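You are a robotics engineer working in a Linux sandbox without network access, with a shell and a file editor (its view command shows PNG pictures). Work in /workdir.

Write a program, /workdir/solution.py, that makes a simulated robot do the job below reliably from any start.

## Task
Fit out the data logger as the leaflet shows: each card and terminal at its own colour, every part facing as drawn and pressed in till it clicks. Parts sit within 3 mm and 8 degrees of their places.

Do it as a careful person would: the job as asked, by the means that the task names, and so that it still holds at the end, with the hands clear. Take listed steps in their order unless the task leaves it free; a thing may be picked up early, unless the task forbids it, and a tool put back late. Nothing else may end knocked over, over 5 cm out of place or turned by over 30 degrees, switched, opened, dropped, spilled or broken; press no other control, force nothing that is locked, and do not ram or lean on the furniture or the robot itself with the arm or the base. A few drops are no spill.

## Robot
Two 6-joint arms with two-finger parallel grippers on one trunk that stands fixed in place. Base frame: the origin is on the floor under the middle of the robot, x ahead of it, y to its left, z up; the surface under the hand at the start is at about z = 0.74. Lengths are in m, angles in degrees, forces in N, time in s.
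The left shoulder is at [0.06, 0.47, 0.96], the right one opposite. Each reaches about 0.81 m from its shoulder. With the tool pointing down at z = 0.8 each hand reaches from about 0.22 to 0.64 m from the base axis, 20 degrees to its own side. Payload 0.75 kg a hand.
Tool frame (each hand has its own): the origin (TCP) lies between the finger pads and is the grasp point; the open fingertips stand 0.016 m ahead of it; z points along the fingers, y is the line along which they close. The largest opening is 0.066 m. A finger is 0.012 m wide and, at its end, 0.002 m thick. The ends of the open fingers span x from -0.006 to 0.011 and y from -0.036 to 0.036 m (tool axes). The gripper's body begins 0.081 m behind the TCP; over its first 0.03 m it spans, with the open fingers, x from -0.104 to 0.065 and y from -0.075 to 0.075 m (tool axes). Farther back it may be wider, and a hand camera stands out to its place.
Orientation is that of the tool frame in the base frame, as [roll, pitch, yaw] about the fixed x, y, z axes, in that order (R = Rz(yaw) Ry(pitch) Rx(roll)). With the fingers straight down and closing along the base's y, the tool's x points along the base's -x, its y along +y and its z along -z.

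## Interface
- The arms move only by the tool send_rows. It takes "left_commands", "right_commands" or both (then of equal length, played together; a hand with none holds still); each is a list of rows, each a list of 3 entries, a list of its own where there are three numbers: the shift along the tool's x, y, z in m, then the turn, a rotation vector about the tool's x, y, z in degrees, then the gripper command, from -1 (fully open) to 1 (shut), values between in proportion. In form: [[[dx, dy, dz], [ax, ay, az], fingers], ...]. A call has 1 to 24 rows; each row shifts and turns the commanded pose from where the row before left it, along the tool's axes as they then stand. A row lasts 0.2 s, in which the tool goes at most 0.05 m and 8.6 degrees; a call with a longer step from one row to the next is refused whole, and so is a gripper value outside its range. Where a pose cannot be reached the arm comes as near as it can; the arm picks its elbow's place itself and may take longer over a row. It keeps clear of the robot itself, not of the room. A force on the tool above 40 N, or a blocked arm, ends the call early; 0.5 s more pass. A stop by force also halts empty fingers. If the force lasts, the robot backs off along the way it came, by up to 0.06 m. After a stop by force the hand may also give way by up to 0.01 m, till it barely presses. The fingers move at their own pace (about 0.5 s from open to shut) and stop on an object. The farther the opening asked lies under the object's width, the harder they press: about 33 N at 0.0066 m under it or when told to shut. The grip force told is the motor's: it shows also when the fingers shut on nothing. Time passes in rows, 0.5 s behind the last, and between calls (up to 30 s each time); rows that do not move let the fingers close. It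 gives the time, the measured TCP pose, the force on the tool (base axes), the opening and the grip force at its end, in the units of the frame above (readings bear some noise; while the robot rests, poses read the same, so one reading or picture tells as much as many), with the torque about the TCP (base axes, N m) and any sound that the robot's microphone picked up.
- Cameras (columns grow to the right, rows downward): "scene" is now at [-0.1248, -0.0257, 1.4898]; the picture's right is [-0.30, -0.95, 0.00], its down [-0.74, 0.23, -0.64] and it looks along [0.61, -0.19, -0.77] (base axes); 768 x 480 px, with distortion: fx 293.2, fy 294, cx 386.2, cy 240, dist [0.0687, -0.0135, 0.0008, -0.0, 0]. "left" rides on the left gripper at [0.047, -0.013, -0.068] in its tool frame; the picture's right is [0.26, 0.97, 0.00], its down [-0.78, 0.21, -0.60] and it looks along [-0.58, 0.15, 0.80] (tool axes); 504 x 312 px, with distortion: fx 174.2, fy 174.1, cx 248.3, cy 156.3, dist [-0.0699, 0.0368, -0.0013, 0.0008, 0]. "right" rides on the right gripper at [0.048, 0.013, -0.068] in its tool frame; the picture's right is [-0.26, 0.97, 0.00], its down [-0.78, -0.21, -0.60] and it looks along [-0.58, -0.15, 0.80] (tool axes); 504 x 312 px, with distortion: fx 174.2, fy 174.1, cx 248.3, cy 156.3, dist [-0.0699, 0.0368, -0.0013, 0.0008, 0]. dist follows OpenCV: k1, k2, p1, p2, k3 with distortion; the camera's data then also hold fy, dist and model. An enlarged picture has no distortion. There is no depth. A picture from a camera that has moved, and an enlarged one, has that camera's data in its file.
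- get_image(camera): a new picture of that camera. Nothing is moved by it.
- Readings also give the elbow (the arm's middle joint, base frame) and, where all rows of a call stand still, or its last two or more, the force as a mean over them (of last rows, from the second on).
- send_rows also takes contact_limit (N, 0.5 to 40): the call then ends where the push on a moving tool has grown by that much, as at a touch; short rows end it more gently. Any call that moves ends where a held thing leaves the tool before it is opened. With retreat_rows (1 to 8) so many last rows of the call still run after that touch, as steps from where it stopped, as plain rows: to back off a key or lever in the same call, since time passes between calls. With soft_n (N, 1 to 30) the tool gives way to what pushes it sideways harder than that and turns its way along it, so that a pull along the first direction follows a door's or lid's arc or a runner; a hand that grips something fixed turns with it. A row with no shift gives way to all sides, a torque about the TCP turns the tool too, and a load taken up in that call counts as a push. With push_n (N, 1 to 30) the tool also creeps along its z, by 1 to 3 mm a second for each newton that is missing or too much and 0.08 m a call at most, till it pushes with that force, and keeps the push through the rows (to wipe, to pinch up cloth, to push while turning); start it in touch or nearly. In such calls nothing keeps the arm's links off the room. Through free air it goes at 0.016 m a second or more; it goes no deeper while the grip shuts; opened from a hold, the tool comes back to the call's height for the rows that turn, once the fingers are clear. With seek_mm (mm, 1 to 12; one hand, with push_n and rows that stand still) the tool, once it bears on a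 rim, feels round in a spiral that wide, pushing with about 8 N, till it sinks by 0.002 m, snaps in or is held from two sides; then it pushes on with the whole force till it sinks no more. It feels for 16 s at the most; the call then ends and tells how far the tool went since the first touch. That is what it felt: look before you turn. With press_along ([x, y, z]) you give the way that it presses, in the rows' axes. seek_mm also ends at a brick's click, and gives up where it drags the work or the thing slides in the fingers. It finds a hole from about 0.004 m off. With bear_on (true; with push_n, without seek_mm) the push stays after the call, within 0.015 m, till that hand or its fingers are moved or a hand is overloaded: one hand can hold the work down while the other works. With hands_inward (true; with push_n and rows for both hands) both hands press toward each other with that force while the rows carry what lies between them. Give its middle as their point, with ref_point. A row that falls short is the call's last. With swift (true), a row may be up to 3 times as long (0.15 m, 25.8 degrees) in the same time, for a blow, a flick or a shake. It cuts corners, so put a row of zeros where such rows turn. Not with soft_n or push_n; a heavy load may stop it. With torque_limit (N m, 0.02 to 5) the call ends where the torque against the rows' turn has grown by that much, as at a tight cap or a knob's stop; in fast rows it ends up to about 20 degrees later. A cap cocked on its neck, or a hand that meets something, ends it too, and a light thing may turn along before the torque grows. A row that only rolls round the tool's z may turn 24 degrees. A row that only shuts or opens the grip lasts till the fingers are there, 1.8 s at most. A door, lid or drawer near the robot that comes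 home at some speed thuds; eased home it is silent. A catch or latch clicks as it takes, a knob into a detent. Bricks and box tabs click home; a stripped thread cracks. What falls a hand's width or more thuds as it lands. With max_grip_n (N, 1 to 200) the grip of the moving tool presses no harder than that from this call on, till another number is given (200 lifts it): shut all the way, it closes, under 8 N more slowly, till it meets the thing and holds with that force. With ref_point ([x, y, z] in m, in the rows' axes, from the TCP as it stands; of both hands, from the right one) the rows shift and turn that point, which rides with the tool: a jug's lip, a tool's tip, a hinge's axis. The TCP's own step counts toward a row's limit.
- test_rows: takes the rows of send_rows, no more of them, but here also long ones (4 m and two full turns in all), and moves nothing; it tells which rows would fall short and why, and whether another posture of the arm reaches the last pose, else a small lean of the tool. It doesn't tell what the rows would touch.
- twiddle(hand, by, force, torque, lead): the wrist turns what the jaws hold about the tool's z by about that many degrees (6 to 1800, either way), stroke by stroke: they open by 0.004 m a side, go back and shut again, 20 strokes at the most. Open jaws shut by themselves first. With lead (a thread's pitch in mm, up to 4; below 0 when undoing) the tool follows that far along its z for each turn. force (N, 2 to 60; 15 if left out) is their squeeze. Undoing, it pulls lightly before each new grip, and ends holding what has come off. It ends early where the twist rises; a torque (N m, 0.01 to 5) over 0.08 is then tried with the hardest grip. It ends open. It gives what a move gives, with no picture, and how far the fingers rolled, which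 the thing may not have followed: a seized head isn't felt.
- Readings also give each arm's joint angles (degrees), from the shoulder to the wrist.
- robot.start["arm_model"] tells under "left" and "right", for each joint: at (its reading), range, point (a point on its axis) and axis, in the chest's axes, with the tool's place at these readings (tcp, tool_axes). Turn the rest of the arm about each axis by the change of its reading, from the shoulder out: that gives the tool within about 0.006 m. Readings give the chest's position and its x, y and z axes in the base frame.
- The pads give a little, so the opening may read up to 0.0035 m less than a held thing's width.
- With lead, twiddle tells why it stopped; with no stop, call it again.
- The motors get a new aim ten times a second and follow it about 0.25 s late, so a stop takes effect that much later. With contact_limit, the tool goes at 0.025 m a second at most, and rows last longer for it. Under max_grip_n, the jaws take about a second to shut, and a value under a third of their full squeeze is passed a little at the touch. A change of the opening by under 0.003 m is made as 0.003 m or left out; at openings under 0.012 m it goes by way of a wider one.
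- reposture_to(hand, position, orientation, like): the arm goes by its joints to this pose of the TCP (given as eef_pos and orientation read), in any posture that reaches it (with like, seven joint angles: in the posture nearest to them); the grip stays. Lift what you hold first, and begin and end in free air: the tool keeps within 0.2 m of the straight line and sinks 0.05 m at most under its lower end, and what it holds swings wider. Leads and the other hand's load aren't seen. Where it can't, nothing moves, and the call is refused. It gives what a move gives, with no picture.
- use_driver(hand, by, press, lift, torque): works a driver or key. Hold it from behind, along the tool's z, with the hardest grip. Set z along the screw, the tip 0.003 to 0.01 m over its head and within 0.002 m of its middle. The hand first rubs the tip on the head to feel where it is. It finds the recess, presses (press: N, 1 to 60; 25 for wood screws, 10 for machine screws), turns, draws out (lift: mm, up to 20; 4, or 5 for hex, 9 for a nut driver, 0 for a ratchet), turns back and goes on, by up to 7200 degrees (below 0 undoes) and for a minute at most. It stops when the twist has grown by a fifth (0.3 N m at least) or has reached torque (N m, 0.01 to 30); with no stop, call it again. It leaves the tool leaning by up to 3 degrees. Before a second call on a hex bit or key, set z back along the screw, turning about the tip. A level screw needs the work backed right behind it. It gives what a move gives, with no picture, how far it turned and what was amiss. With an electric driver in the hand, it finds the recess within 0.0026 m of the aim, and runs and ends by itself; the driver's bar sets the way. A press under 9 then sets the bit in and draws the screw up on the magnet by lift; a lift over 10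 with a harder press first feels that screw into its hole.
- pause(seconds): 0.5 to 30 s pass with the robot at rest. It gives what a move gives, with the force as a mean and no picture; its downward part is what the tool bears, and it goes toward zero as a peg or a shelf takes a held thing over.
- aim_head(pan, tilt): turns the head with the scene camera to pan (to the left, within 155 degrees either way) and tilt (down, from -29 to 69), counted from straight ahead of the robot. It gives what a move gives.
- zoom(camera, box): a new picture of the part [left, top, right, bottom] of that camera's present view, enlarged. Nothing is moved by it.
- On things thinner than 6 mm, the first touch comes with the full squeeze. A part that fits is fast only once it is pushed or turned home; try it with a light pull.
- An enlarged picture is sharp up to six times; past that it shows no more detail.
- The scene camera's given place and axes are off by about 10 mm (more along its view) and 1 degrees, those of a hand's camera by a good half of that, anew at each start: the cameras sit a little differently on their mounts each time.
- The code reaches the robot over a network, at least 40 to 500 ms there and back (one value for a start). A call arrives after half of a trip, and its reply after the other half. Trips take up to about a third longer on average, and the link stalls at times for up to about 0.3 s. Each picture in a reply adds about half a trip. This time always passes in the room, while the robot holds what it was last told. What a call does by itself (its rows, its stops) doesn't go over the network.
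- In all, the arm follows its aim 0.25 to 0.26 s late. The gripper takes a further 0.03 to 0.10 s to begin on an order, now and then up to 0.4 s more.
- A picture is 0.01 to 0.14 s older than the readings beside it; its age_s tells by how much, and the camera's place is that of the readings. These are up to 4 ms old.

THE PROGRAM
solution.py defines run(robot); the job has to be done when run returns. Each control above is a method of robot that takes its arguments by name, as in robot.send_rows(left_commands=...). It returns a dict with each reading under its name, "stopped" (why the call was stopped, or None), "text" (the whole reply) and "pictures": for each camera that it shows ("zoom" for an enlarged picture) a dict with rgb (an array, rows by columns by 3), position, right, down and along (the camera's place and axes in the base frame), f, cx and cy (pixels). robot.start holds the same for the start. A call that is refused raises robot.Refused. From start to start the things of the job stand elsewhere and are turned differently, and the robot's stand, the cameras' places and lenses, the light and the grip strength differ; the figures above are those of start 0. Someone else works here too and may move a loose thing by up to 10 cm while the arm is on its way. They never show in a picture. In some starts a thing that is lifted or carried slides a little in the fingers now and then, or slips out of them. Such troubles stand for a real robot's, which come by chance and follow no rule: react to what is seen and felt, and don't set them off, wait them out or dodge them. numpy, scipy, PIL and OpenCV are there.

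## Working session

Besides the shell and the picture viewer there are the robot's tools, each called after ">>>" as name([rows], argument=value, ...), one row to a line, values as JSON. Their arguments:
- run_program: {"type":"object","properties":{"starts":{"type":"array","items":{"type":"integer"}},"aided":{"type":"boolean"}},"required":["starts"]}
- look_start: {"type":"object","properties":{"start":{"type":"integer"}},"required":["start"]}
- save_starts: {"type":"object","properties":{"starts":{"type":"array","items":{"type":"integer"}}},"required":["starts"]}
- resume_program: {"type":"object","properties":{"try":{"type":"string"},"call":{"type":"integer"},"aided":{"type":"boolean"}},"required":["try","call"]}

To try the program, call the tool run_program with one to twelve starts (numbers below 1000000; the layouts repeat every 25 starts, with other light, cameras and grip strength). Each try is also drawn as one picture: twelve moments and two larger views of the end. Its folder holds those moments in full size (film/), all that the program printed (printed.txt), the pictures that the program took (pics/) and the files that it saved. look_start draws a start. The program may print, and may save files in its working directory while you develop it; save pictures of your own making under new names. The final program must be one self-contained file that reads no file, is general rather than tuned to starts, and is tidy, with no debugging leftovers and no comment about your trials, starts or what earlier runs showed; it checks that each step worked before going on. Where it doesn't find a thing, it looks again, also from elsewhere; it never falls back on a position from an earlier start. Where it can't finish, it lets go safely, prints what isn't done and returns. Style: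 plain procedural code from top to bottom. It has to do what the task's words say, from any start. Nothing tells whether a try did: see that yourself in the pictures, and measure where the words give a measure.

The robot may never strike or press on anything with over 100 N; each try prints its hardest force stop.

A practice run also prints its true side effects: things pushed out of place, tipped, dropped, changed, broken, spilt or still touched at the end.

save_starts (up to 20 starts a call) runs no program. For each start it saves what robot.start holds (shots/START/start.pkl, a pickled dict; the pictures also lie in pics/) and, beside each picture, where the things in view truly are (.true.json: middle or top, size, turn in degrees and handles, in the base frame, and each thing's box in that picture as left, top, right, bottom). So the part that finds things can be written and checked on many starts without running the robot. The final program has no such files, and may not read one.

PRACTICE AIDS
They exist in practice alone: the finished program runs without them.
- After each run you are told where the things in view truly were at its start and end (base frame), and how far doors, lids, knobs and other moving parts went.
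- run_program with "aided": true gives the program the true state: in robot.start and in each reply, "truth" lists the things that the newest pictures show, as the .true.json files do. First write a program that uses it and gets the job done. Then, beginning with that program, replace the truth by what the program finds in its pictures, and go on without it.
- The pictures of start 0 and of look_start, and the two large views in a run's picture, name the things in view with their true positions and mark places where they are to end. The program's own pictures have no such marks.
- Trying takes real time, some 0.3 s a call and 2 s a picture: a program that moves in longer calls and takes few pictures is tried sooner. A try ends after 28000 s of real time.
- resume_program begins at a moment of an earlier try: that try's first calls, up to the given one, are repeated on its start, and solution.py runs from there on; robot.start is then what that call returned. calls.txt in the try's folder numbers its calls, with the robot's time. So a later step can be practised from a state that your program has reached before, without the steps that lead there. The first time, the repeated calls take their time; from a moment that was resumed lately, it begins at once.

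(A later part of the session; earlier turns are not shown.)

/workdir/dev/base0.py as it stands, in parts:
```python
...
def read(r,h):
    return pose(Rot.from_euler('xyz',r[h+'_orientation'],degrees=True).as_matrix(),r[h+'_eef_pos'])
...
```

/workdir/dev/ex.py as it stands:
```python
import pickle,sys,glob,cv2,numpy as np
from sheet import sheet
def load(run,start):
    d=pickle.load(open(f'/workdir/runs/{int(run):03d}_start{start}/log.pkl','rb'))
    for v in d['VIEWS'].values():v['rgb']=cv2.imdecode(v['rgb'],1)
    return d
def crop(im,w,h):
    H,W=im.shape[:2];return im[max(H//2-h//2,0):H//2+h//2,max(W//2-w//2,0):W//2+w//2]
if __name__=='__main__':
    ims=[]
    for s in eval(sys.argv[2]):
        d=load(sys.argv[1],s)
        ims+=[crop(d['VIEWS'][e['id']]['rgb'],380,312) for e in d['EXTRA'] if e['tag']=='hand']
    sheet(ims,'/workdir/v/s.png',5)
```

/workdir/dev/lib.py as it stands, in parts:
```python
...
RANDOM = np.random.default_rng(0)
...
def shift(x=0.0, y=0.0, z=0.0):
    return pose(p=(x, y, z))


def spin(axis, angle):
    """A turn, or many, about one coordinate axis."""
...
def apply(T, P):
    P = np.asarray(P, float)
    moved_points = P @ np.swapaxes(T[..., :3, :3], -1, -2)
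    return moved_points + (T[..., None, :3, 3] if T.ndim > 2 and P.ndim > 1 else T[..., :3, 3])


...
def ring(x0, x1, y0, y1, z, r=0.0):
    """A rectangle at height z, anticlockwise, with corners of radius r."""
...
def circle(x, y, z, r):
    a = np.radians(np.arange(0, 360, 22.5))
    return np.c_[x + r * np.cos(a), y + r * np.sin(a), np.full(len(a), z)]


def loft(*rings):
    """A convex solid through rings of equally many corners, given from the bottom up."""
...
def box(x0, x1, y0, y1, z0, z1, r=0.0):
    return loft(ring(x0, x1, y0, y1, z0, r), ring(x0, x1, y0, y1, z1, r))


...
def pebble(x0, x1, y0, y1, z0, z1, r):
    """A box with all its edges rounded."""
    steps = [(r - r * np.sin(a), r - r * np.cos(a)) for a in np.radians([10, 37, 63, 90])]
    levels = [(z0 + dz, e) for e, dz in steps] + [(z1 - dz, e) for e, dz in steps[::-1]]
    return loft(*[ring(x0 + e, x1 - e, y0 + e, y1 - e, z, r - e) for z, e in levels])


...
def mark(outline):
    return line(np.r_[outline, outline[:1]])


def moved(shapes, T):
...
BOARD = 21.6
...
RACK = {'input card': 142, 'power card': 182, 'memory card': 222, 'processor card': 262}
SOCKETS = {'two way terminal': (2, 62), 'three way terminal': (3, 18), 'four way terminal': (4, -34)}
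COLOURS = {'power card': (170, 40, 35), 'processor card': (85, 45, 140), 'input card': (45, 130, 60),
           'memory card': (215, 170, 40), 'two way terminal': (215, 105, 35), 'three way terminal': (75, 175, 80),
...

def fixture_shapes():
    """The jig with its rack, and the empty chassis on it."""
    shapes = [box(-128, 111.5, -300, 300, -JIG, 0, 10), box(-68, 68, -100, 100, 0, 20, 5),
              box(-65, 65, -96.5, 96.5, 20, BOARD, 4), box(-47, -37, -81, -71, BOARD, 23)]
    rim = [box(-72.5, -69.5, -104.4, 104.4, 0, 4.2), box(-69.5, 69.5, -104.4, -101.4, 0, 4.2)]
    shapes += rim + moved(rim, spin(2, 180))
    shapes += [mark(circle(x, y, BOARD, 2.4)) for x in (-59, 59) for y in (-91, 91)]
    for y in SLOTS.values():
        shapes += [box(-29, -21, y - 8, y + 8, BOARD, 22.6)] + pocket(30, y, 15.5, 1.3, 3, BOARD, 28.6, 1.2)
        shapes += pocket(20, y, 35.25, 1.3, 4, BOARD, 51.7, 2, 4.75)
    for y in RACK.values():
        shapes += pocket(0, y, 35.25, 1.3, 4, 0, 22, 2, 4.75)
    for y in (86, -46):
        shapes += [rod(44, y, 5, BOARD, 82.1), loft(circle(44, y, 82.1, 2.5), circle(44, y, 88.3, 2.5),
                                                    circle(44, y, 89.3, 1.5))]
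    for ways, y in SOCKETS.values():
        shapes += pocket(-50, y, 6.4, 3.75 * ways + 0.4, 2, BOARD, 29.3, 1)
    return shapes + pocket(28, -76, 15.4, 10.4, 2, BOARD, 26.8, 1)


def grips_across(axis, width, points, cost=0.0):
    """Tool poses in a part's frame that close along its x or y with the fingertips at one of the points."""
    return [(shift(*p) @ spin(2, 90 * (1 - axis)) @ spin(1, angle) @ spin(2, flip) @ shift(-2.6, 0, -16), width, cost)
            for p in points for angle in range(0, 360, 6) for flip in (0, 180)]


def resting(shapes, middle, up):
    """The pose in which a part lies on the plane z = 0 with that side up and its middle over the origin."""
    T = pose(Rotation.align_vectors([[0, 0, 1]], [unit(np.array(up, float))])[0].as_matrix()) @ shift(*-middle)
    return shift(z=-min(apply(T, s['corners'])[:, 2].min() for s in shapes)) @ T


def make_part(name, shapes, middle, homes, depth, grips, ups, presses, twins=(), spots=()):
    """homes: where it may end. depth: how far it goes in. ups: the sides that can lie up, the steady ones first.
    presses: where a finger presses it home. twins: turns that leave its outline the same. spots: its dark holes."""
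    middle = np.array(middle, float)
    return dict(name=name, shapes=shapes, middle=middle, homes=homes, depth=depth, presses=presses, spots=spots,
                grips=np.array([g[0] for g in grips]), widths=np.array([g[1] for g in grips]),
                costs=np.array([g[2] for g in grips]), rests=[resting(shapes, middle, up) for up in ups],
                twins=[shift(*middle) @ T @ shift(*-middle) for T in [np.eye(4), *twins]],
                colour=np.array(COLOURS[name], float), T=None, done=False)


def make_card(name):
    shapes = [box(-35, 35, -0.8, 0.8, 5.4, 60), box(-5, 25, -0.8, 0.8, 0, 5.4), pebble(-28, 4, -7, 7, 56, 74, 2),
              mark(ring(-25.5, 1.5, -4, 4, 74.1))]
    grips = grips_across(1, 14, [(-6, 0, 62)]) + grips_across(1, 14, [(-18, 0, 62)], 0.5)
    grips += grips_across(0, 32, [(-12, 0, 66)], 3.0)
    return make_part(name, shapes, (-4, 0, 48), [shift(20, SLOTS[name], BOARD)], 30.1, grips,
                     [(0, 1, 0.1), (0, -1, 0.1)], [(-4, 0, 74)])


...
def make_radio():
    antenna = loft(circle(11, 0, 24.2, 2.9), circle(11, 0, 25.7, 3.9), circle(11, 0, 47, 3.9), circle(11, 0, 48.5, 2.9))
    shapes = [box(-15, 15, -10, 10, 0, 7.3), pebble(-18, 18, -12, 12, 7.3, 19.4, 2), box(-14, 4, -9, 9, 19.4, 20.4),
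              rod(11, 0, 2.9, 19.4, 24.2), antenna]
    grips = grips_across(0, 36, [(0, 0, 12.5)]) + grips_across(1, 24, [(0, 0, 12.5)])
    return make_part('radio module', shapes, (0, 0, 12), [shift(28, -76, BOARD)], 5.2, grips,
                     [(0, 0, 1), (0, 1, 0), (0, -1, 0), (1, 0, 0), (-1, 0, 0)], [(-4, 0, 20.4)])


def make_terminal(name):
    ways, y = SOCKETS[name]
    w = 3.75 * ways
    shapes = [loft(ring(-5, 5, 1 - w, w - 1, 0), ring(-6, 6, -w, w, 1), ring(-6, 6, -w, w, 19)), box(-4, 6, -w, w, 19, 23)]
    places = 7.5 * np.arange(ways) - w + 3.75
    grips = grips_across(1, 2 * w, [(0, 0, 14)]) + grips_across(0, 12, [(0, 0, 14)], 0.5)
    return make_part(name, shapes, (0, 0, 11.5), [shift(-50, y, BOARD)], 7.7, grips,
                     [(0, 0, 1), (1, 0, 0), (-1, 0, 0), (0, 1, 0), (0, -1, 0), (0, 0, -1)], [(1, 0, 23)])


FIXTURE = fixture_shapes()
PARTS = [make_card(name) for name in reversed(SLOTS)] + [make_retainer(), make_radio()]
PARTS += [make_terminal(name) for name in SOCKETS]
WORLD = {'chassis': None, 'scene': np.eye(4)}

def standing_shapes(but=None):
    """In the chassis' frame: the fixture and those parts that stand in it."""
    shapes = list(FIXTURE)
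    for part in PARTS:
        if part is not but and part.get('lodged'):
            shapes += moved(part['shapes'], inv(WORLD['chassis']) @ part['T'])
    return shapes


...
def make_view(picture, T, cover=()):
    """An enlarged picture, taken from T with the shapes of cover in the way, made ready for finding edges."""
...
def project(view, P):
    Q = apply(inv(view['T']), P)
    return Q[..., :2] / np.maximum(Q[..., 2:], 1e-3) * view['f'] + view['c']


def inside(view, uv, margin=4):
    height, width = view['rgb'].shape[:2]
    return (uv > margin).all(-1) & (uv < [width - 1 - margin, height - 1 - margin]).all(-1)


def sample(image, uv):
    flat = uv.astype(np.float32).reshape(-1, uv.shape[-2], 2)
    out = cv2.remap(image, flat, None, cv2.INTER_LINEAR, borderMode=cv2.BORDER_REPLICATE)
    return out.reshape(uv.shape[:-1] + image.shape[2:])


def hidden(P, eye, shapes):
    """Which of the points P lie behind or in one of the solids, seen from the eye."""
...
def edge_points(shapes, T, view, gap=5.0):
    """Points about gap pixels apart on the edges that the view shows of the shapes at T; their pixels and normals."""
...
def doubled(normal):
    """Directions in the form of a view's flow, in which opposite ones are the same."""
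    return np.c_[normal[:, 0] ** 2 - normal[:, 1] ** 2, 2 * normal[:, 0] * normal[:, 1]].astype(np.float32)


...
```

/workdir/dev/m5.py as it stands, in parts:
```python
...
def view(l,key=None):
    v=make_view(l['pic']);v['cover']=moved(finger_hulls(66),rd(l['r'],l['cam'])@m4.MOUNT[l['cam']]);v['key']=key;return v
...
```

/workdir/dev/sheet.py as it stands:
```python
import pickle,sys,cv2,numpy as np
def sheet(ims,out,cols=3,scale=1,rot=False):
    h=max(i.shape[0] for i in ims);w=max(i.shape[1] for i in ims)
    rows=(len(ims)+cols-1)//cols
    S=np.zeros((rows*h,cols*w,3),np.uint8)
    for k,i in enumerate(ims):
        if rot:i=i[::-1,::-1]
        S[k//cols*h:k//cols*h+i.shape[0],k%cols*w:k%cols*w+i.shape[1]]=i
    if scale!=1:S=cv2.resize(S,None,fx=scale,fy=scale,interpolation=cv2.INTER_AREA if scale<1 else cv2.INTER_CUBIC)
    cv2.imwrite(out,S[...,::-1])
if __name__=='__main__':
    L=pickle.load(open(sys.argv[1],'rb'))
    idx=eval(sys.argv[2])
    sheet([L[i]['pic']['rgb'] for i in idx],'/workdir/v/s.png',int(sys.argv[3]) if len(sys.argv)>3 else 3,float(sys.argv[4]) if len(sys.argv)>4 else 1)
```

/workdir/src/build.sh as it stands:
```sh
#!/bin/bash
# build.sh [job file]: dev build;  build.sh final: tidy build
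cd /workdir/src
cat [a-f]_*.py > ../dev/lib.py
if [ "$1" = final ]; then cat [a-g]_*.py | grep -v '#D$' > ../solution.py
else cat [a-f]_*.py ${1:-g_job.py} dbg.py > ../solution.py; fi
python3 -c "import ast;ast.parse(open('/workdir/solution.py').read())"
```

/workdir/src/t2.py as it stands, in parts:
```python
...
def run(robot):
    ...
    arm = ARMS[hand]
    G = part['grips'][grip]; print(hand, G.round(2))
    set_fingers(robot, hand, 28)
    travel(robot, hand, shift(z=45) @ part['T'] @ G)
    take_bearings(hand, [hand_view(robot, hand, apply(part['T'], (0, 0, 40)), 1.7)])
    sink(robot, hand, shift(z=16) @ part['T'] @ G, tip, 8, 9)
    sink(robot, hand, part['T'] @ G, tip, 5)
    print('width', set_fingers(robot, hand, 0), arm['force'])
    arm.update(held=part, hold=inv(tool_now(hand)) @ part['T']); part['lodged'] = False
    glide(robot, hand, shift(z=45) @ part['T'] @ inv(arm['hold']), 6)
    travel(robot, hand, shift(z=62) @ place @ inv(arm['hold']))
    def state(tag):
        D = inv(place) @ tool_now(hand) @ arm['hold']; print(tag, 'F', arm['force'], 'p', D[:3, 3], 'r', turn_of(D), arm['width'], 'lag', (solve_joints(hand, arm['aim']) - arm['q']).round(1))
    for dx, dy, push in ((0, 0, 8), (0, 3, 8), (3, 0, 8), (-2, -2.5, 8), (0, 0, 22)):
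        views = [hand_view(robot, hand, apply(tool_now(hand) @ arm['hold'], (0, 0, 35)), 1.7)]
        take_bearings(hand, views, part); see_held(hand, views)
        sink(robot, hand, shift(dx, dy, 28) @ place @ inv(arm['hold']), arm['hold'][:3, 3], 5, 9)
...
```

View /workdir/v/s.png

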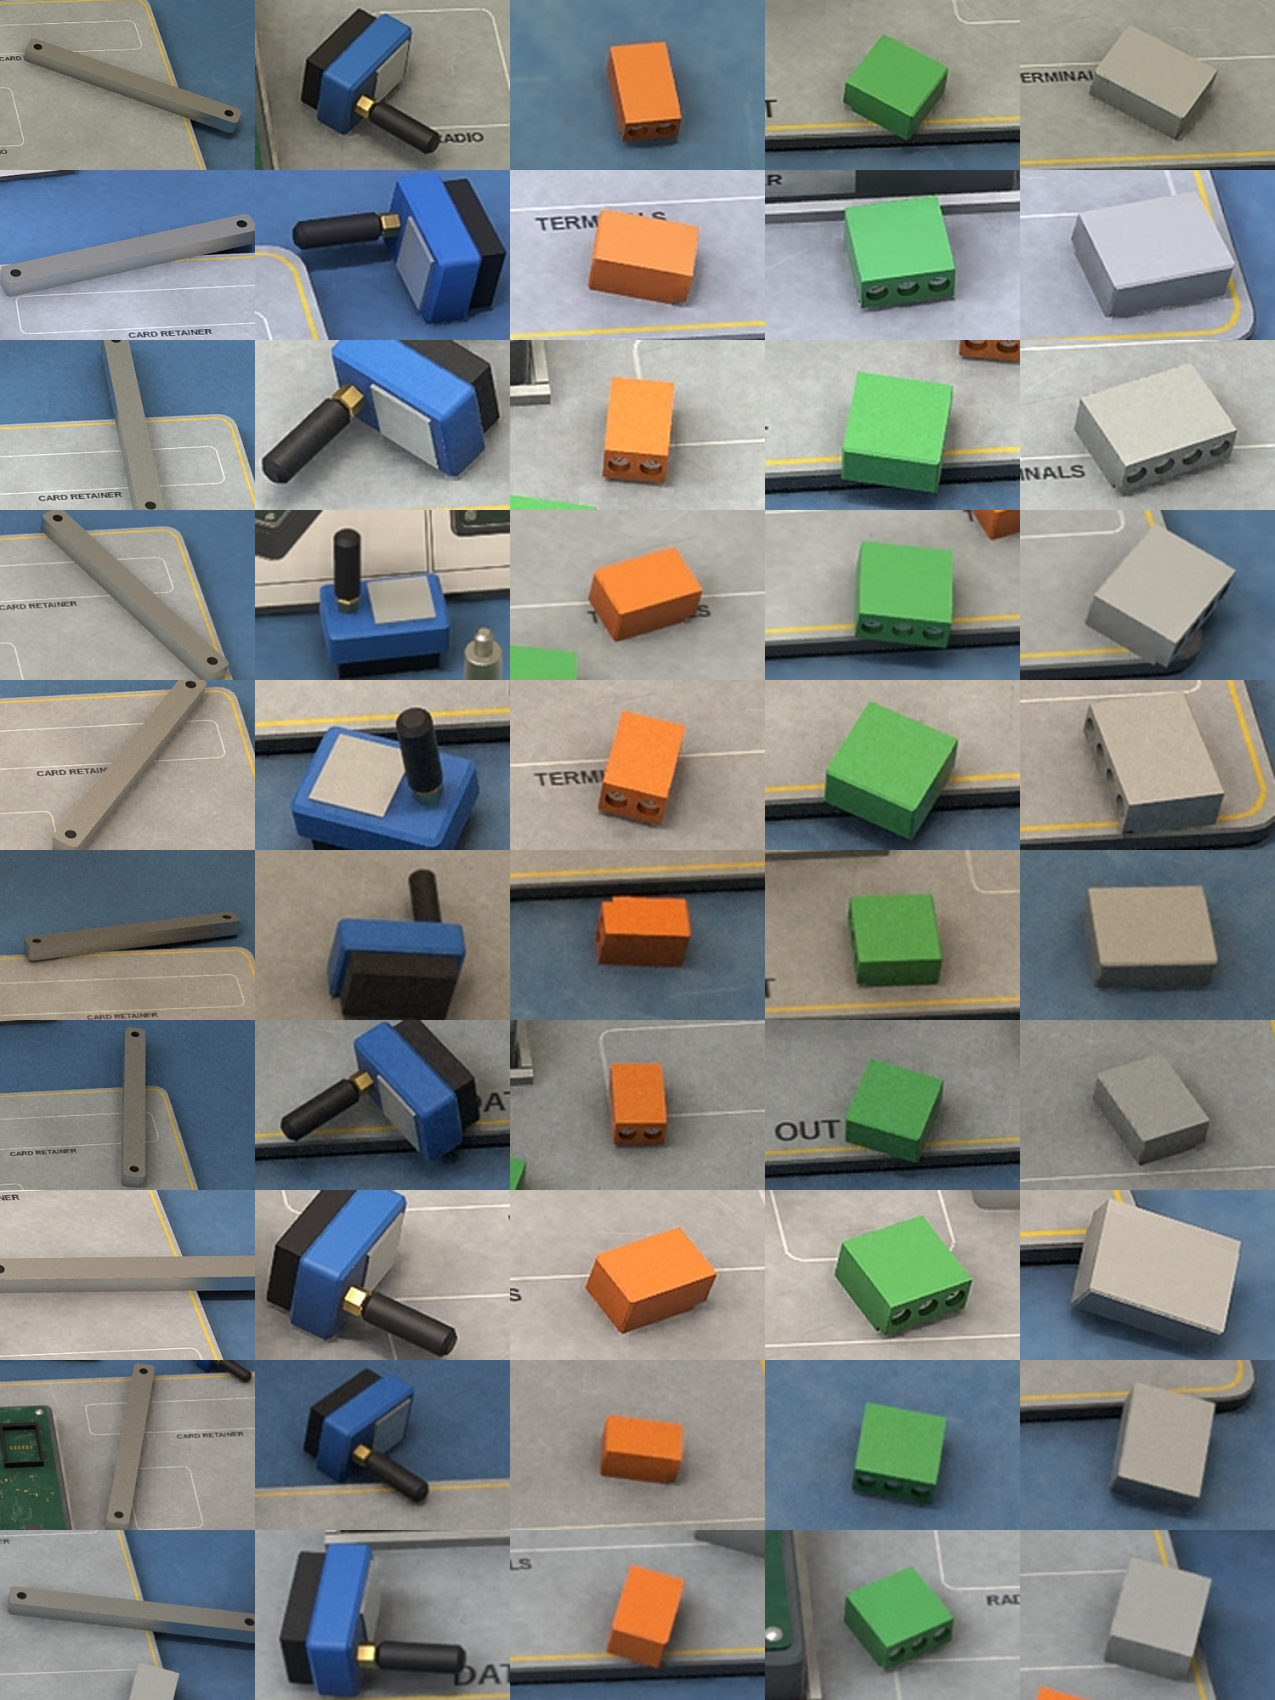

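View /workdir/v/s1.png

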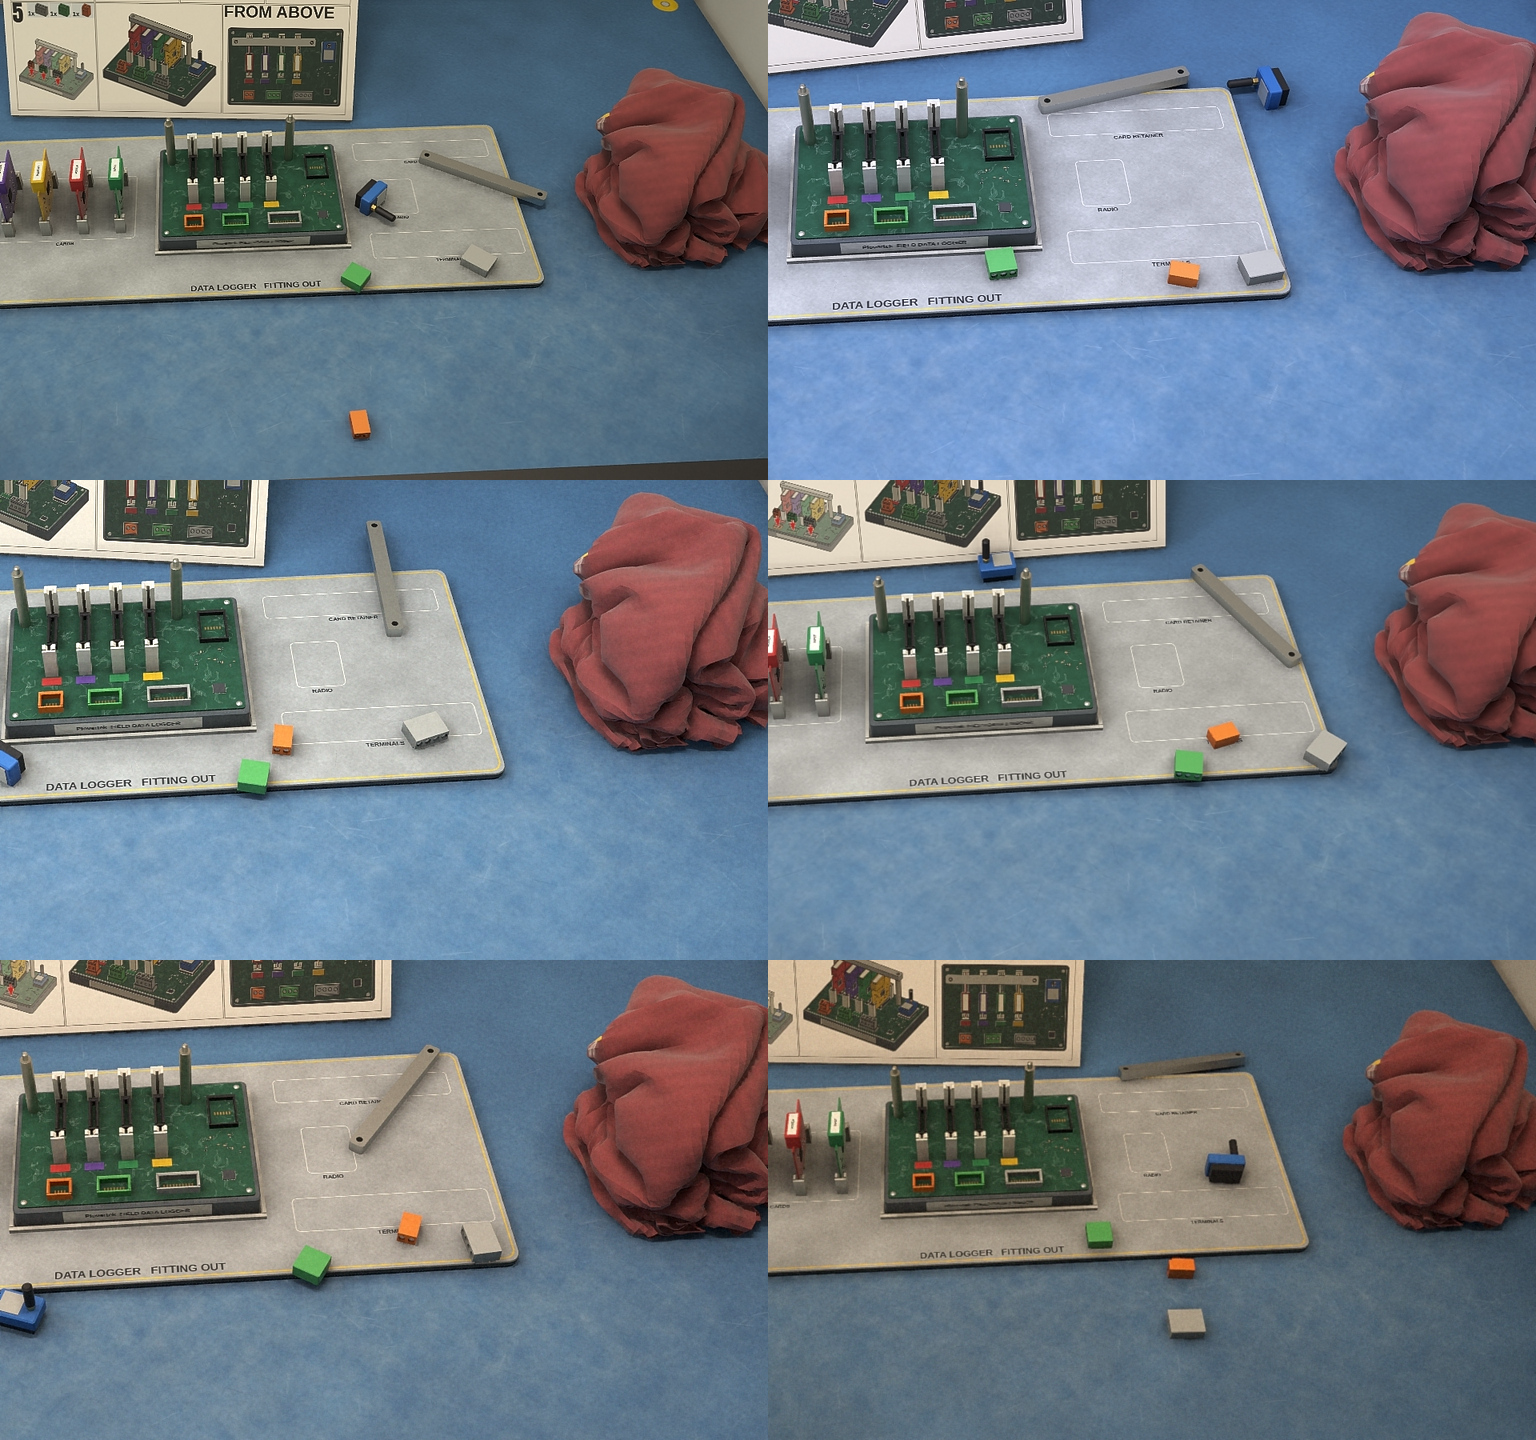

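```bash
cd /workdir/dev; cat > ex5.py <<'E'
from ex import *
from lib import *
np.set_printoptions(precision=2,suppress=True,linewidth=200)
def ch(c):
    l=np.log(np.array(c,float)+8);return np.array([l[0]-l[1],l[2]-l[1],l.mean()])
for r,s in [(20,0),(19,1),(20,2),(20,3),(20,4),(19,5),(20,6),(20,7),(20,8),(20,10)]:
    d=load(r,s);C=d['WORLD']['chassis']
    vs=[make_view(d['VIEWS'][e['id']],e['T']) for e in d['EXTRA'][:2]];e=d['EXTRA'][0]
    def col(v,P):
        return np.median(sample(v['rgb'],project(v,np.array(P))[None])[0],0)
    g=np.mgrid[-110:100:10,-290:-120:10,0:1].reshape(3,-1).T
    jig=ch(col(vs[0],apply(C,g)));tab=ch(col(vs[0],apply(C,g+[-230,0,-8])))
    out=[jig,tab-jig]
    for n in ['two way terminal','three way terminal','four way terminal','card retainer','radio module']:
        t=e['truth'][n];p=apply(e['D'],np.array(t['centre'])*1000)
        v=vs[int(p[1]>0)]
        if n[0]=='r':
            uv=project(v,p).astype(int);c=v['rgb'][uv[1]-15:uv[1]+15,uv[0]-15:uv[0]+15].reshape(-1,3).astype(float)
            k=np.log(c[:,2]+8)-np.log(c[:,0]+8);out.append(ch(np.median(c[k>np.percentile(k,75)],0))-jig)
        else: out.append(ch(col(v,p+[0,0,5]+RANDOM.normal(size=(30,3))*1.5))-jig)
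    print(s,*out)
    o=[]
    for n,y in RACK.items():
        o.append(ch(col(vs[1],apply(C,np.array([-28,y,65])+RANDOM.normal(size=(30,3))*[0,1.5,1.5])))-jig)
    print('      ',*o)
E
python3 ex5.py
```

```text
0 [ 0.01 -0.08  5.06] [-0.27  0.23 -0.27] [ 0.52 -0.64 -0.16] [-0.56 -0.55 -0.27] [ 0.02 -0.03  0.07] [ 0.03 -0.07 -0.25] [-0.52  0.47 -0.36]
       [-0.79 -0.39 -1.08] [ 1.04 -0.02 -1.06] [ 0.19 -1.29 -0.78] [ 0.26  0.73 -0.97]
1 [-0.02  0.08  5.32] [-0.26  0.22 -0.24] [ 0.44 -0.6  -0.21] [-0.56 -0.51 -0.28] [ 0.02 -0.03  0.05] [ 0.02 -0.06 -0.31] [-0.44  0.54 -0.86]
       [-0.73 -0.37 -1.12] [ 0.98  0.04 -1.11] [ 0.2  -1.13 -0.82] [ 0.22  0.68 -1.03]
2 [-0.01 -0.03  5.3 ] [-0.27  0.21 -0.24] [ 0.42 -0.65 -0.22] [-0.55 -0.53 -0.26] [ 0.01 -0.03  0.06] [ 0.02 -0.07 -0.33] [-0.41  0.34 -0.46]
       [-0.74 -0.38 -1.1 ] [ 0.99  0.   -1.07] [ 0.2  -1.18 -0.77] [ 0.23  0.7  -0.98]
3 [ 0.01 -0.04  5.19] [-0.26  0.23 -0.27] [ 0.52 -0.72 -0.25] [-0.57 -0.55 -0.3 ] [ 0.02 -0.03  0.04] [ 0.03 -0.07 -0.28] [-0.52  0.48 -0.55]
       [-0.76 -0.39 -1.08] [ 1.   -0.   -1.06] [ 0.22 -1.17 -0.78] [ 0.26  0.69 -0.95]
4 [ 0.06 -0.07  5.19] [-0.27  0.23 -0.32] [ 0.5  -0.67 -0.25] [-0.55 -0.53 -0.29] [ 0.01 -0.03  0.02] [ 0.04 -0.05 -0.19] [-0.36  0.43 -0.62]
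       [-0.76 -0.39 -1.18] [ 0.97  0.01 -1.2 ] [ 0.2  -1.14 -0.89] [ 0.21  0.66 -1.09]
5 [ 0.08 -0.13  5.01] [-0.27  0.24 -0.34] [ 0.6  -0.84 -0.31] [-0.58 -0.56 -0.32] [ 0.01 -0.02  0.05] [ 0.   -0.04 -0.43] [-0.5  0.5 -0.4]
       [-0.69 -0.34 -1.12] [ 1.03  0.03 -1.15] [ 0.19 -1.24 -0.88] [ 0.22  0.69 -1.05]
6 [ 0.01 -0.04  4.99] [-0.27  0.25 -0.32] [ 0.61 -0.85 -0.28] [-0.59 -0.55 -0.31] [ 0.01 -0.03  0.04] [ 0.03 -0.07 -0.27] [-0.5   0.48 -0.35]
       [-0.81 -0.4  -1.23] [ 1.08  0.02 -1.21] [ 0.2  -1.12 -0.83] [ 0.23  0.7  -1.05]
7 [ 0.05 -0.05  5.25] [-0.28  0.21 -0.3 ] [ 0.48 -0.68 -0.28] [-0.57 -0.55 -0.31] [ 0.01 -0.02  0.01] [ 0.02 -0.06 -0.23] [-0.54  0.46 -0.35]
       [-0.68 -0.36 -1.12] [ 0.95  0.02 -1.1 ] [ 0.19 -1.09 -0.8 ] [ 0.23  0.7  -1.01]
8 [ 0.03 -0.04  5.07] [-0.26  0.23 -0.3 ] [ 0.6  -0.85 -0.32] [-0.55 -0.54 -0.29] [ 0.01 -0.03  0.06] [ 0.03 -0.07 -0.22] [-0.54  0.48 -0.49]
       [-0.72 -0.39 -1.17] [ 0.96  0.02 -1.13] [ 0.22 -1.18 -0.88] [ 0.24  0.68 -1.03]
10 [-0.01 -0.01  5.13] [-0.27  0.24 -0.31] [ 0.64 -0.82 -0.31] [-0.58 -0.55 -0.31] [ 0.03 -0.02  0.03] [ 0.03 -0.07 -0.24] [-0.5   0.48 -0.32]
       [-0.77 -0.41 -1.11] [ 1.04  0.04 -1.04] [ 0.22 -1.18 -0.76] [ 0.27  0.69 -0.95]
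```

```bash
cd /workdir/src; python3 - <<'E'
import re
s=open('b_things.py').read()
a=s.index("COLOURS = {");b=s.index("def fixture_shapes")
s=s[:a]+'''# The logarithms of red and of blue against green, beside those of the grey jig.
TINTS = {'power card': (0.95, 0), 'processor card': (0.23, 0.65), 'input card': (-0.68, -0.38),
         'memory card': (0.2, -1.1), 'card retainer': (0.02, -0.04), 'radio module': (-0.52, 0.5),
         'two way terminal': (0.6, -0.75), 'three way terminal': (-0.57, -0.54), 'four way terminal': (0, -0.02)}


'''+s[b:]
a=s.index("def make_part");b=s.index("def make_card")
s=s[:a]+'''def make_part(name, shapes, middle, homes, depth, grips, ups, presses, twins=()):
    """The first of the shapes has the part's colour. homes: where it may end. depth: how far it goes in. ups: the
    sides that can lie up. presses: where a finger presses it home. twins: turns that barely change its outline."""
    middle = np.array(middle, float)
    return dict(name=name, shapes=shapes, middle=middle, homes=homes, depth=depth, presses=presses,
                grips=np.array([g[0] for g in grips]), widths=np.array([g[1] for g in grips]),
                costs=np.array([g[2] for g in grips]), rests=[resting(shapes, middle, up) for up in ups],
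                twins=[shift(*middle) @ T @ shift(*-middle) for T in twins],
                corners=np.concatenate([s['corners'] for s in shapes] + [[middle]]), T=None, lodged=False, done=False)


'''+s[b:]
s=s.replace('''    shapes = [box(-15, 15, -10, 10, 0, 7.3), pebble(-18, 18, -12, 12, 7.3, 19.4, 2), box''','''    shapes = [pebble(-18, 18, -12, 12, 7.3, 19.4, 2), box(-15, 15, -10, 10, 0, 7.3), box''')
a=s.index("def make_terminal");b=s.index("FIXTURE = ")
s=s[:a]+'''def make_terminal(name):
    ways, y = SOCKETS[name]
    w = 3.75 * ways
    shapes = [loft(ring(-5.3, 5.3, 0.7 - w, w - 0.7, 0), ring(-6, 6, -w, w, 0.7), ring(-6, 6, -w, w, 20)),
              box(-4, 6, -w, w, 20, 23)]
    for place in 7.5 * np.arange(ways) - w + 3.75:
        shapes += [mark(circle(1, place, 23, 2.7))] + moved([mark(circle(0, place, 6, 2.2))], shift(z=13) @ spin(1, -90))
    grips = grips_across(1, 2 * w, [(0, 0, 14)]) + grips_across(0, 12, [(0, 0, 14)], 0.5)
    twins = [spin(0, a) @ spin(2, b) for a in range(0, 360, 90 if ways == 3 else 180) for b in (0, 180)]
    return make_part(name, shapes, (0, 0, 11.5), [shift(-50, y, BOARD)], 7.7, grips,
                     [(0, 0, 1), (1, 0, 0), (0, 1, 0)], [(1, 0, 23)], twins)


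'''+s[b:]
s=s.replace("part.get('lodged')","part['lodged']")
open('b_things.py','w').write(s)
E
./build.sh t3.py; cd ../dev; cat > s1.py <<'E'
from ex import *
from lib import *
import time
np.set_printoptions(precision=2,suppress=True,linewidth=200)
def tint_of(rgb):
    tone=np.log(cv2.GaussianBlur(rgb,(0,0),1).astype(np.float32)+8)
    return tone[...,[0,2]]-tone[...,1:2]
def likeness(view,part):
    tint=np.array(TINTS[part['name']],np.float32)
    return np.exp(-0.5*((tint_of(view['rgb'])-WORLD['grey']-tint)**2).sum(2)/(0.08+0.12*norm(tint))**2).astype(np.float32)
def scan(part,view):
    like=likeness(view,part);flow=cv2.GaussianBlur(view['flow'],(0,0),1.0)
    busy=cv2.blur(norm(flow,axis=2),(31,31))
    near=cv2.dilate(cv2.blur(like,(7,7)),np.ones((15,15)))
    spots=apply(WORLD['chassis'],np.mgrid[-350:215:2,-400:380:2,-4:-3].reshape(3,-1).T)
    uv=project(view,spots+[0,0,8])
    good=inside(view,uv,10)
    spots,uv=spots[good],uv[good]
    i,j=uv[:,::-1].round().astype(int).T
    good=(near[i,j]>0.4)&(busy[i,j]>0.1)
    spots=spots[good]
    spots=spots[~hidden(spots+[0,0,8],view['T'][:3,3],view['cover'])]
    cells=np.unique(spots//80,axis=0,return_inverse=True)[1].ravel()
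    reach=norm(part['corners']-part['middle'],axis=1).max()
    yaws=np.linspace(0,180 if part['twins'] or len(part['homes'])>1 else 360,int(reach*(0.9 if part['twins'] or len(part['homes'])>1 else 1.2))+2)[1:]
    body=part['shapes'][0]['corners'];body=body.mean(0)+0.6*(body[RANDOM.permutation(len(body))[:12]]-body.mean(0))
    solids=[s for s in part['shapes'] if s['planes'] is not None or not part['twins']]
    out=[]
    for k in range(cells.max()+1 if len(cells) else 0):
        here=spots[cells==k];centre=here.mean(0)
        moves=(project(view,here)-project(view,centre)).astype(np.float32)[:,None]
        for T in np.concatenate([shift(*centre)@spin(2,yaws)@rest for rest in part['rests']]):
            P,uv,normal=edge_points(solids,T,dict(view,cover=[]),max(3,reach/8))
            if len(P)<10: continue
            merit=(sample(flow,moves+uv.astype(np.float32))*doubled(normal)).sum(2).mean(1)
            merit*=0.3+sample(like,moves+project(view,apply(T,body))).mean(1)
            out.append((merit.max(),shift(*here[merit.argmax()]-centre)@T))
    out.sort(key=lambda o:-o[0])
    return out,len(spots),cells.max()+1 if len(cells) else 0
if __name__=='__main__':
  for r,s in [(20,0),(19,1),(20,2),(20,3),(20,4),(19,5),(20,6),(20,7),(20,8),(20,10)]:
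    d=load(r,s);C=WORLD['chassis']=d['WORLD']['chassis']
    for p in PARTS[:4]:p.update(T=C@shift(y=RACK[p['name']]),lodged=True)
    cover=moved(standing_shapes()[1:],C)
    vs=[make_view(d['VIEWS'][e['id']],e['T'],cover) for e in d['EXTRA'][:2]];e=d['EXTRA'][0]
    g=np.mgrid[-110:100:10,-290:-120:10,0:1].reshape(3,-1).T
    WORLD['grey']=np.median(sample(tint_of(vs[0]['rgb']),project(vs[0],apply(C,g))[None])[0],0)
    for part in PARTS[4:]:
        t=e['truth'][part['name']];p=apply(e['D'],np.array(t['centre'])*1000)
        t0=time.time();res=[scan(part,v) for v in vs]
        out=sorted(sum((r[0] for r in res),[]),key=lambda o:-o[0])
        dist=np.array([norm(apply(T,part['middle'])-p) for m,T in out]);m=np.array([o[0] for o in out])
        bad=np.flatnonzero(dist>25)
        print(s,part['name'][:9],'true %.2f'%m[dist<18].max(initial=0),'d %.0f'%dist[0],'false %.2f'%m[bad].max(initial=0),apply(inv(C)@out[bad[0]][1],part['middle']).round() if len(bad) else '',[r[1:] for r in res],'%.1fs'%(time.time()-t0),flush=True)
E
timeout 550 python3 s1.py
```

```text
0 card reta true 0.69 d 246 false 0.78 [144. -52.   1.] [(33089, np.int64(41)), (30602, np.int64(43))] 16.8s
0 radio mod true 0.56 d 14 false 0.18 [   0. -124.    8.] [(546, np.int64(2)), (559, np.int64(2))] 1.2s
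0 two way t true 0.46 d 4 false 0.00  [(215, np.int64(1)), (212, np.int64(1))] 0.1s
0 three way true 0.62 d 5 false 0.11 [ 38. 162.   8.] [(525, np.int64(3)), (516, np.int64(3))] 0.3s
0 four way  true 0.50 d 256 false 0.66 [ 98. -72.   8.] [(32891, np.int64(41)), (30391, np.int64(43))] 10.4s
1 card reta true 0.75 d 132 false 0.81 [192. -88.   1.] [(17135, np.int64(28)), (21769, np.int64(32))] 12.4s
1 radio mod true 0.62 d 12 false 0.15 [  80. -330.   14.] [(618, np.int64(4)), (0, 0)] 1.0s
1 two way t true 0.34 d 5 false 0.00  [(259, np.int64(1)), (0, 0)] 0.1s
1 three way true 0.60 d 5 false 0.11 [ 34. 166.   8.] [(285, np.int64(2)), (319, np.int64(4))] 0.3s
1 four way  true 0.53 d 279 false 0.57 [-74.   0.   8.] [(17210, np.int64(28)), (21755, np.int64(32))] 8.0s
2 card reta true 0.54 d 150 false 0.83 [ 212. -140.    3.] [(17425, np.int64(27)), (23010, np.int64(31))] 13.3s
2 radio mod true 0.52 d 16 false 0.13 [-70. 110.   8.] [(117, np.int64(1)), (406, np.int64(2))] 0.8s
2 two way t true 0.31 d 5 false 0.00  [(197, np.int64(2)), (197, np.int64(2))] 0.2s
2 three way true 0.45 d 5 false 0.12 [ 32. 164.   8.] [(355, np.int64(2)), (399, np.int64(3))] 0.3s
2 four way  true 0.50 d 306 false 0.59 [ 202. -134.   11.] [(17336, np.int64(27)), (22981, np.int64(31))] 8.4s
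3 card reta true 0.66 d 180 false 0.81 [ 170. -120.    1.] [(24238, np.int64(33)), (23045, np.int64(33))] 15.0s
3 radio mod true 0.59 d 9 false 0.20 [128.  -4.   8.] [(593, np.int64(2)), (594, np.int64(2))] 1.3s
3 two way t true 0.52 d 6 false 0.00  [(310, np.int64(2)), (0, 0)] 0.1s
3 three way true 0.48 d 6 false 0.10 [ 36. 162.   8.] [(389, np.int64(2)), (41, np.int64(2))] 0.2s
3 four way  true 0.44 d 337 false 0.54 [-74.  46.   8.] [(24302, np.int64(33)), (23081, np.int64(33))] 9.2s
4 card reta true 0.60 d 138 false 0.83 [ 176. -172.    1.] [(17828, np.int64(29)), (20293, np.int64(32))] 12.7s
4 radio mod true 0.47 d 9 false 0.11 [-162.   72.    8.] [(305, np.int64(4)), (439, np.int64(4))] 1.8s
4 two way t true 0.40 d 7 false 0.00  [(236, np.int64(1)), (0, 0)] 0.1s
4 three way true 0.51 d 5 false 0.12 [ 36. 168.   8.] [(371, np.int64(2)), (406, np.int64(5))] 0.3s
4 four way  true 0.39 d 229 false 0.48 [-74. -44.   8.] [(17783, np.int64(30)), (20268, np.int64(33))] 8.1s
5 card reta true 0.53 d 200 false 0.76 [148. -26.   1.] [(26098, np.int64(39)), (26440, np.int64(39))] 15.6s
5 radio mod true 0.37 d 8 false 0.09 [ -30. -264.    8.] [(404, np.int64(1)), (0, 0)] 0.4s
5 two way t true 0.43 d 4 false 0.00  [(287, np.int64(2)), (100, np.int64(2))] 0.2s
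5 three way true 0.69 d 5 false 0.09 [ 36. 162.   8.] [(466, np.int64(3)), (461, np.int64(3))] 0.3s
5 four way  true 0.50 d 247 false 0.51 [-74.  44.   8.] [(25879, np.int64(39)), (26323, np.int64(39))] 9.2s
6 card reta true 0.60 d 152 false 0.74 [ 198. -166.    1.] [(24422, np.int64(37)), (26878, np.int64(42))] 14.5s
6 radio mod true 0.52 d 15 false 0.20 [-130.   60.    8.] [(522, np.int64(4)), (527, np.int64(4))] 1.8s
6 two way t true 0.48 d 5 false 0.00  [(310, np.int64(1)), (310, np.int64(1))] 0.1s
6 three way true 0.57 d 6 false 0.14 [-90. -86.   2.] [(444, np.int64(2)), (441, np.int64(2))] 0.2s
6 four way  true 0.49 d 272 false 0.50 [196. -98.   8.] [(24403, np.int64(37)), (26868, np.int64(42))] 8.7s
7 card reta true 0.71 d 254 false 0.90 [164. -80.   1.] [(25373, np.int64(42)), (20022, np.int64(31))] 14.9s
7 radio mod true 0.62 d 16 false 0.15 [  46. -134.   14.] [(458, np.int64(3)), (0, 0)] 0.8s
7 two way t true 0.44 d 5 false 0.00  [(300, np.int64(1)), (0, 0)] 0.1s
7 three way true 0.58 d 5 false 0.11 [ 40. 158.   8.] [(490, np.int64(4)), (58, np.int64(2))] 0.2s
7 four way  true 0.45 d 322 false 0.63 [ 96. -76.   8.] [(25376, np.int64(42)), (20033, np.int64(31))] 9.3s
8 card reta true 0.36 d 141 false 0.74 [152. -62.   1.] [(28010, np.int64(43)), (27874, np.int64(40))] 16.6s
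8 radio mod true 0.41 d 13 false 0.20 [ 142. -212.    8.] [(756, np.int64(3)), (671, np.int64(3))] 1.5s
8 two way t true 0.54 d 6 false 0.00  [(392, np.int64(1)), (0, 0)] 0.1s
8 three way true 0.51 d 4 false 0.10 [ 36. 162.   8.] [(407, np.int64(3)), (401, np.int64(3))] 0.3s
8 four way  true 0.46 d 310 false 0.52 [ 98. -72.   8.] [(27951, np.int64(43)), (27773, np.int64(40))] 9.3s
10 card reta true 0.70 d 202 false 0.79 [ 176. -224.    1.] [(24795, np.int64(34)), (25914, np.int64(36))] 14.0s
10 radio mod true 0.61 d 15 false 0.17 [-122.  108.    8.] [(409, np.int64(2)), (406, np.int64(2))] 1.1s
10 two way t true 0.66 d 6 false 0.00  [(313, np.int64(2)), (0, 0)] 0.1s
10 three way true 0.66 d 5 false 0.13 [ 36. 168.   8.] [(479, np.int64(2)), (480, np.int64(2))] 0.2s
10 four way  true 0.39 d 363 false 0.53 [-74.  76.   8.] [(24716, np.int64(34)), (25819, np.int64(36))] 8.8s
```

```bash
cd /workdir/dev; python3 - <<'E'
s=open('s1.py').read()
s=s.replace("""    like=likeness(view,part);flow=cv2.GaussianBlur(view['flow'],(0,0),1.0)
    busy=cv2.blur(norm(flow,axis=2),(31,31))""","""    like=likeness(view,part)
    plain=make_view(dict(rgb=cv2.medianBlur(view['rgb'],5),f=1,cx=0,cy=0),None,grain=view['grain']*GR)['flow']
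    flow=cv2.GaussianBlur(plain,(0,0),1.0)
    busy=cv2.blur(norm(flow,axis=2),(31,31))
    like=like*(1-norm(plain,axis=2))""")
s=s.replace("""body=part['shapes'][0]['corners'];body=body.mean(0)+0.6*(body[RANDOM.permutation(len(body))[:12]]-body.mean(0))""",
"""body=part['shapes'][0]['corners'];body=RANDOM.uniform(body.min(0)+1,body.max(0)-1,(80,3))""")
s=s.replace("""            merit*=0.3+sample(like,moves+project(view,apply(T,body))).mean(1)""",
"""            inner=project(view,apply(T,body))
            inner=inner[np.argsort(-norm(inner[:,None]-uv,axis=2).min(1))[:16]]
            merit*=sample(like,moves+inner).mean(1)""")
s=s.replace("def tint_of","""GR=float(sys.argv[1]) if len(sys.argv)>1 and __name__=='__main__' else 0.7
def make_view(picture, T, cover=(),grain=None):
    rgb = np.ascontiguousarray(picture['rgb'])
    tone = cv2.GaussianBlur(np.log(rgb.astype(np.float32) + 25), (0, 0), 0.8)
    grain = grain or 2.0 * np.median(norm(tone[2:] - tone[:-2], axis=2)) + 0.01
    dx, dy = cv2.Sobel(tone, cv2.CV_32F, 1, 0) / 4, cv2.Sobel(tone, cv2.CV_32F, 0, 1) / 4
    xx, xy, yy = (dx * dx).sum(2), (dx * dy).sum(2), (dy * dy).sum(2)
    flow = np.dstack([xx - yy, 2 * xy]) / (xx + yy + (2 * grain) ** 2)[..., None]
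    return dict(rgb=rgb, tone=tone, grain=grain, flow=flow.astype(np.float32), T=T, cover=list(cover),
                f=float(picture['f']), c=np.array([picture['cx'], picture['cy']], float))
def tint_of""")
s=s.replace("for part in PARTS[4:]:","for part in (PARTS[4],PARTS[8]):").replace("[r[1:] for r in res]","round(vs[0]['grain'],3)").replace("busy[i,j]>0.1","busy[i,j]>0.06")
s=s.replace("res=[scan(part,v) for v in vs]","res=[scan(part,v) for v in vs[:1]]")
open('s1.py','w').write(s)
E
(timeout 550 python3 s1.py 0.7 > /tmp/a.txt &  timeout 550 python3 s1.py 0.35 > /tmp/b.txt; wait); paste /tmp/a.txt /tmp/b.txt
```

```text
0 card reta true 0.46 d 226 false 0.54 [ 206. -136.    1.] 0.057 8.4s	0 card reta true 0.50 d 226 false 0.55 [ 206. -136.    1.] 0.057 8.8s
0 four way  true 0.37 d 256 false 0.54 [ 98. -72.   8.] 0.057 5.1s	0 four way  true 0.43 d 256 false 0.52 [ 98. -72.   8.] 0.057 5.3s
1 card reta true 0.63 d 6 false 0.51 [192. -90.   1.] 0.055 5.5s	1 card reta true 0.73 d 6 false 0.52 [192. -90.   1.] 0.055 6.9s
1 four way  true 0.43 d 401 false 0.44 [  0. 110.   2.] 0.055 3.4s	1 four way  true 0.49 d 4 false 0.46 [ 14. 110.   2.] 0.055 4.5s
2 card reta true 0.42 d 150 false 0.57 [ 208. -136.    1.] 0.064 6.0s	2 card reta true 0.51 d 150 false 0.58 [ 208. -136.    1.] 0.064 6.9s
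2 four way  true 0.43 d 252 false 0.49 [ 98. -68.   8.] 0.064 3.8s	2 four way  true 0.49 d 250 false 0.50 [ 98. -70.   8.] 0.064 4.3s
3 card reta true 0.55 d 6 false 0.49 [ 170. -128.    1.] 0.054 7.7s	3 card reta true 0.67 d 6 false 0.52 [ 170. -128.    1.] 0.054 8.9s
3 four way  true 0.38 d 304 false 0.46 [100. -72.   8.] 0.054 5.0s	3 four way  true 0.41 d 304 false 0.46 [100. -72.   8.] 0.054 5.4s
4 card reta true 0.51 d 6 false 0.49 [ 176. -176.    1.] 0.069 6.6s	4 card reta true 0.62 d 6 false 0.50 [ 174. -168.    1.] 0.069 7.1s
4 four way  true 0.36 d 291 false 0.40 [ 98. -68.   8.] 0.069 4.0s	4 four way  true 0.39 d 5 false 0.39 [ 98. -68.   8.] 0.069 4.5s
5 card reta true 0.35 d 139 false 0.51 [ 208. -114.    1.] 0.071 8.1s	5 card reta true 0.34 d 138 false 0.54 [ 206. -114.    1.] 0.071 9.0s
5 four way  true 0.48 d 4 false 0.48 [100. -72.   8.] 0.071 4.8s	5 four way  true 0.55 d 4 false 0.46 [ 98. -72.   8.] 0.071 5.3s
6 card reta true 0.31 d 185 false 0.49 [   8. -106.    3.] 0.074 7.0s	6 card reta true 0.41 d 164 false 0.46 [ 196. -148.    1.] 0.074 7.7s
6 four way  true 0.35 d 221 false 0.43 [100. -70.   8.] 0.074 4.3s	6 four way  true 0.42 d 220 false 0.42 [ 98. -70.   8.] 0.074 4.7s
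7 card reta true 0.59 d 6 false 0.52 [ 212. -138.    1.] 0.059 8.8s	7 card reta true 0.63 d 6 false 0.52 [ 212. -138.    1.] 0.059 10.1s
7 four way  true 0.38 d 323 false 0.45 [ 98. -76.   8.] 0.059 5.8s	7 four way  true 0.44 d 319 false 0.49 [ 92. -76.   2.] 0.059 6.4s
8 card reta true 0.26 d 170 false 0.58 [ 212. -148.    1.] 0.064 9.1s	8 card reta true 0.39 d 170 false 0.60 [ 212. -148.    1.] 0.064 9.1s
8 four way  true 0.40 d 311 false 0.47 [100. -72.   8.] 0.064 5.3s	8 four way  true 0.42 d 310 false 0.44 [ 98. -72.   8.] 0.064 5.7s
10 card reta true 0.50 d 5 false 0.48 [ 176. -224.    1.] 0.056 7.4s	10 card reta true 0.53 d 6 false 0.49 [ 176. -212.    1.] 0.056 7.8s
10 four way  true 0.34 d 281 false 0.42 [100. -68.   8.] 0.056 4.7s	10 four way  true 0.42 d 6 false 0.41 [100. -70.   8.] 0.056 4.6s
```

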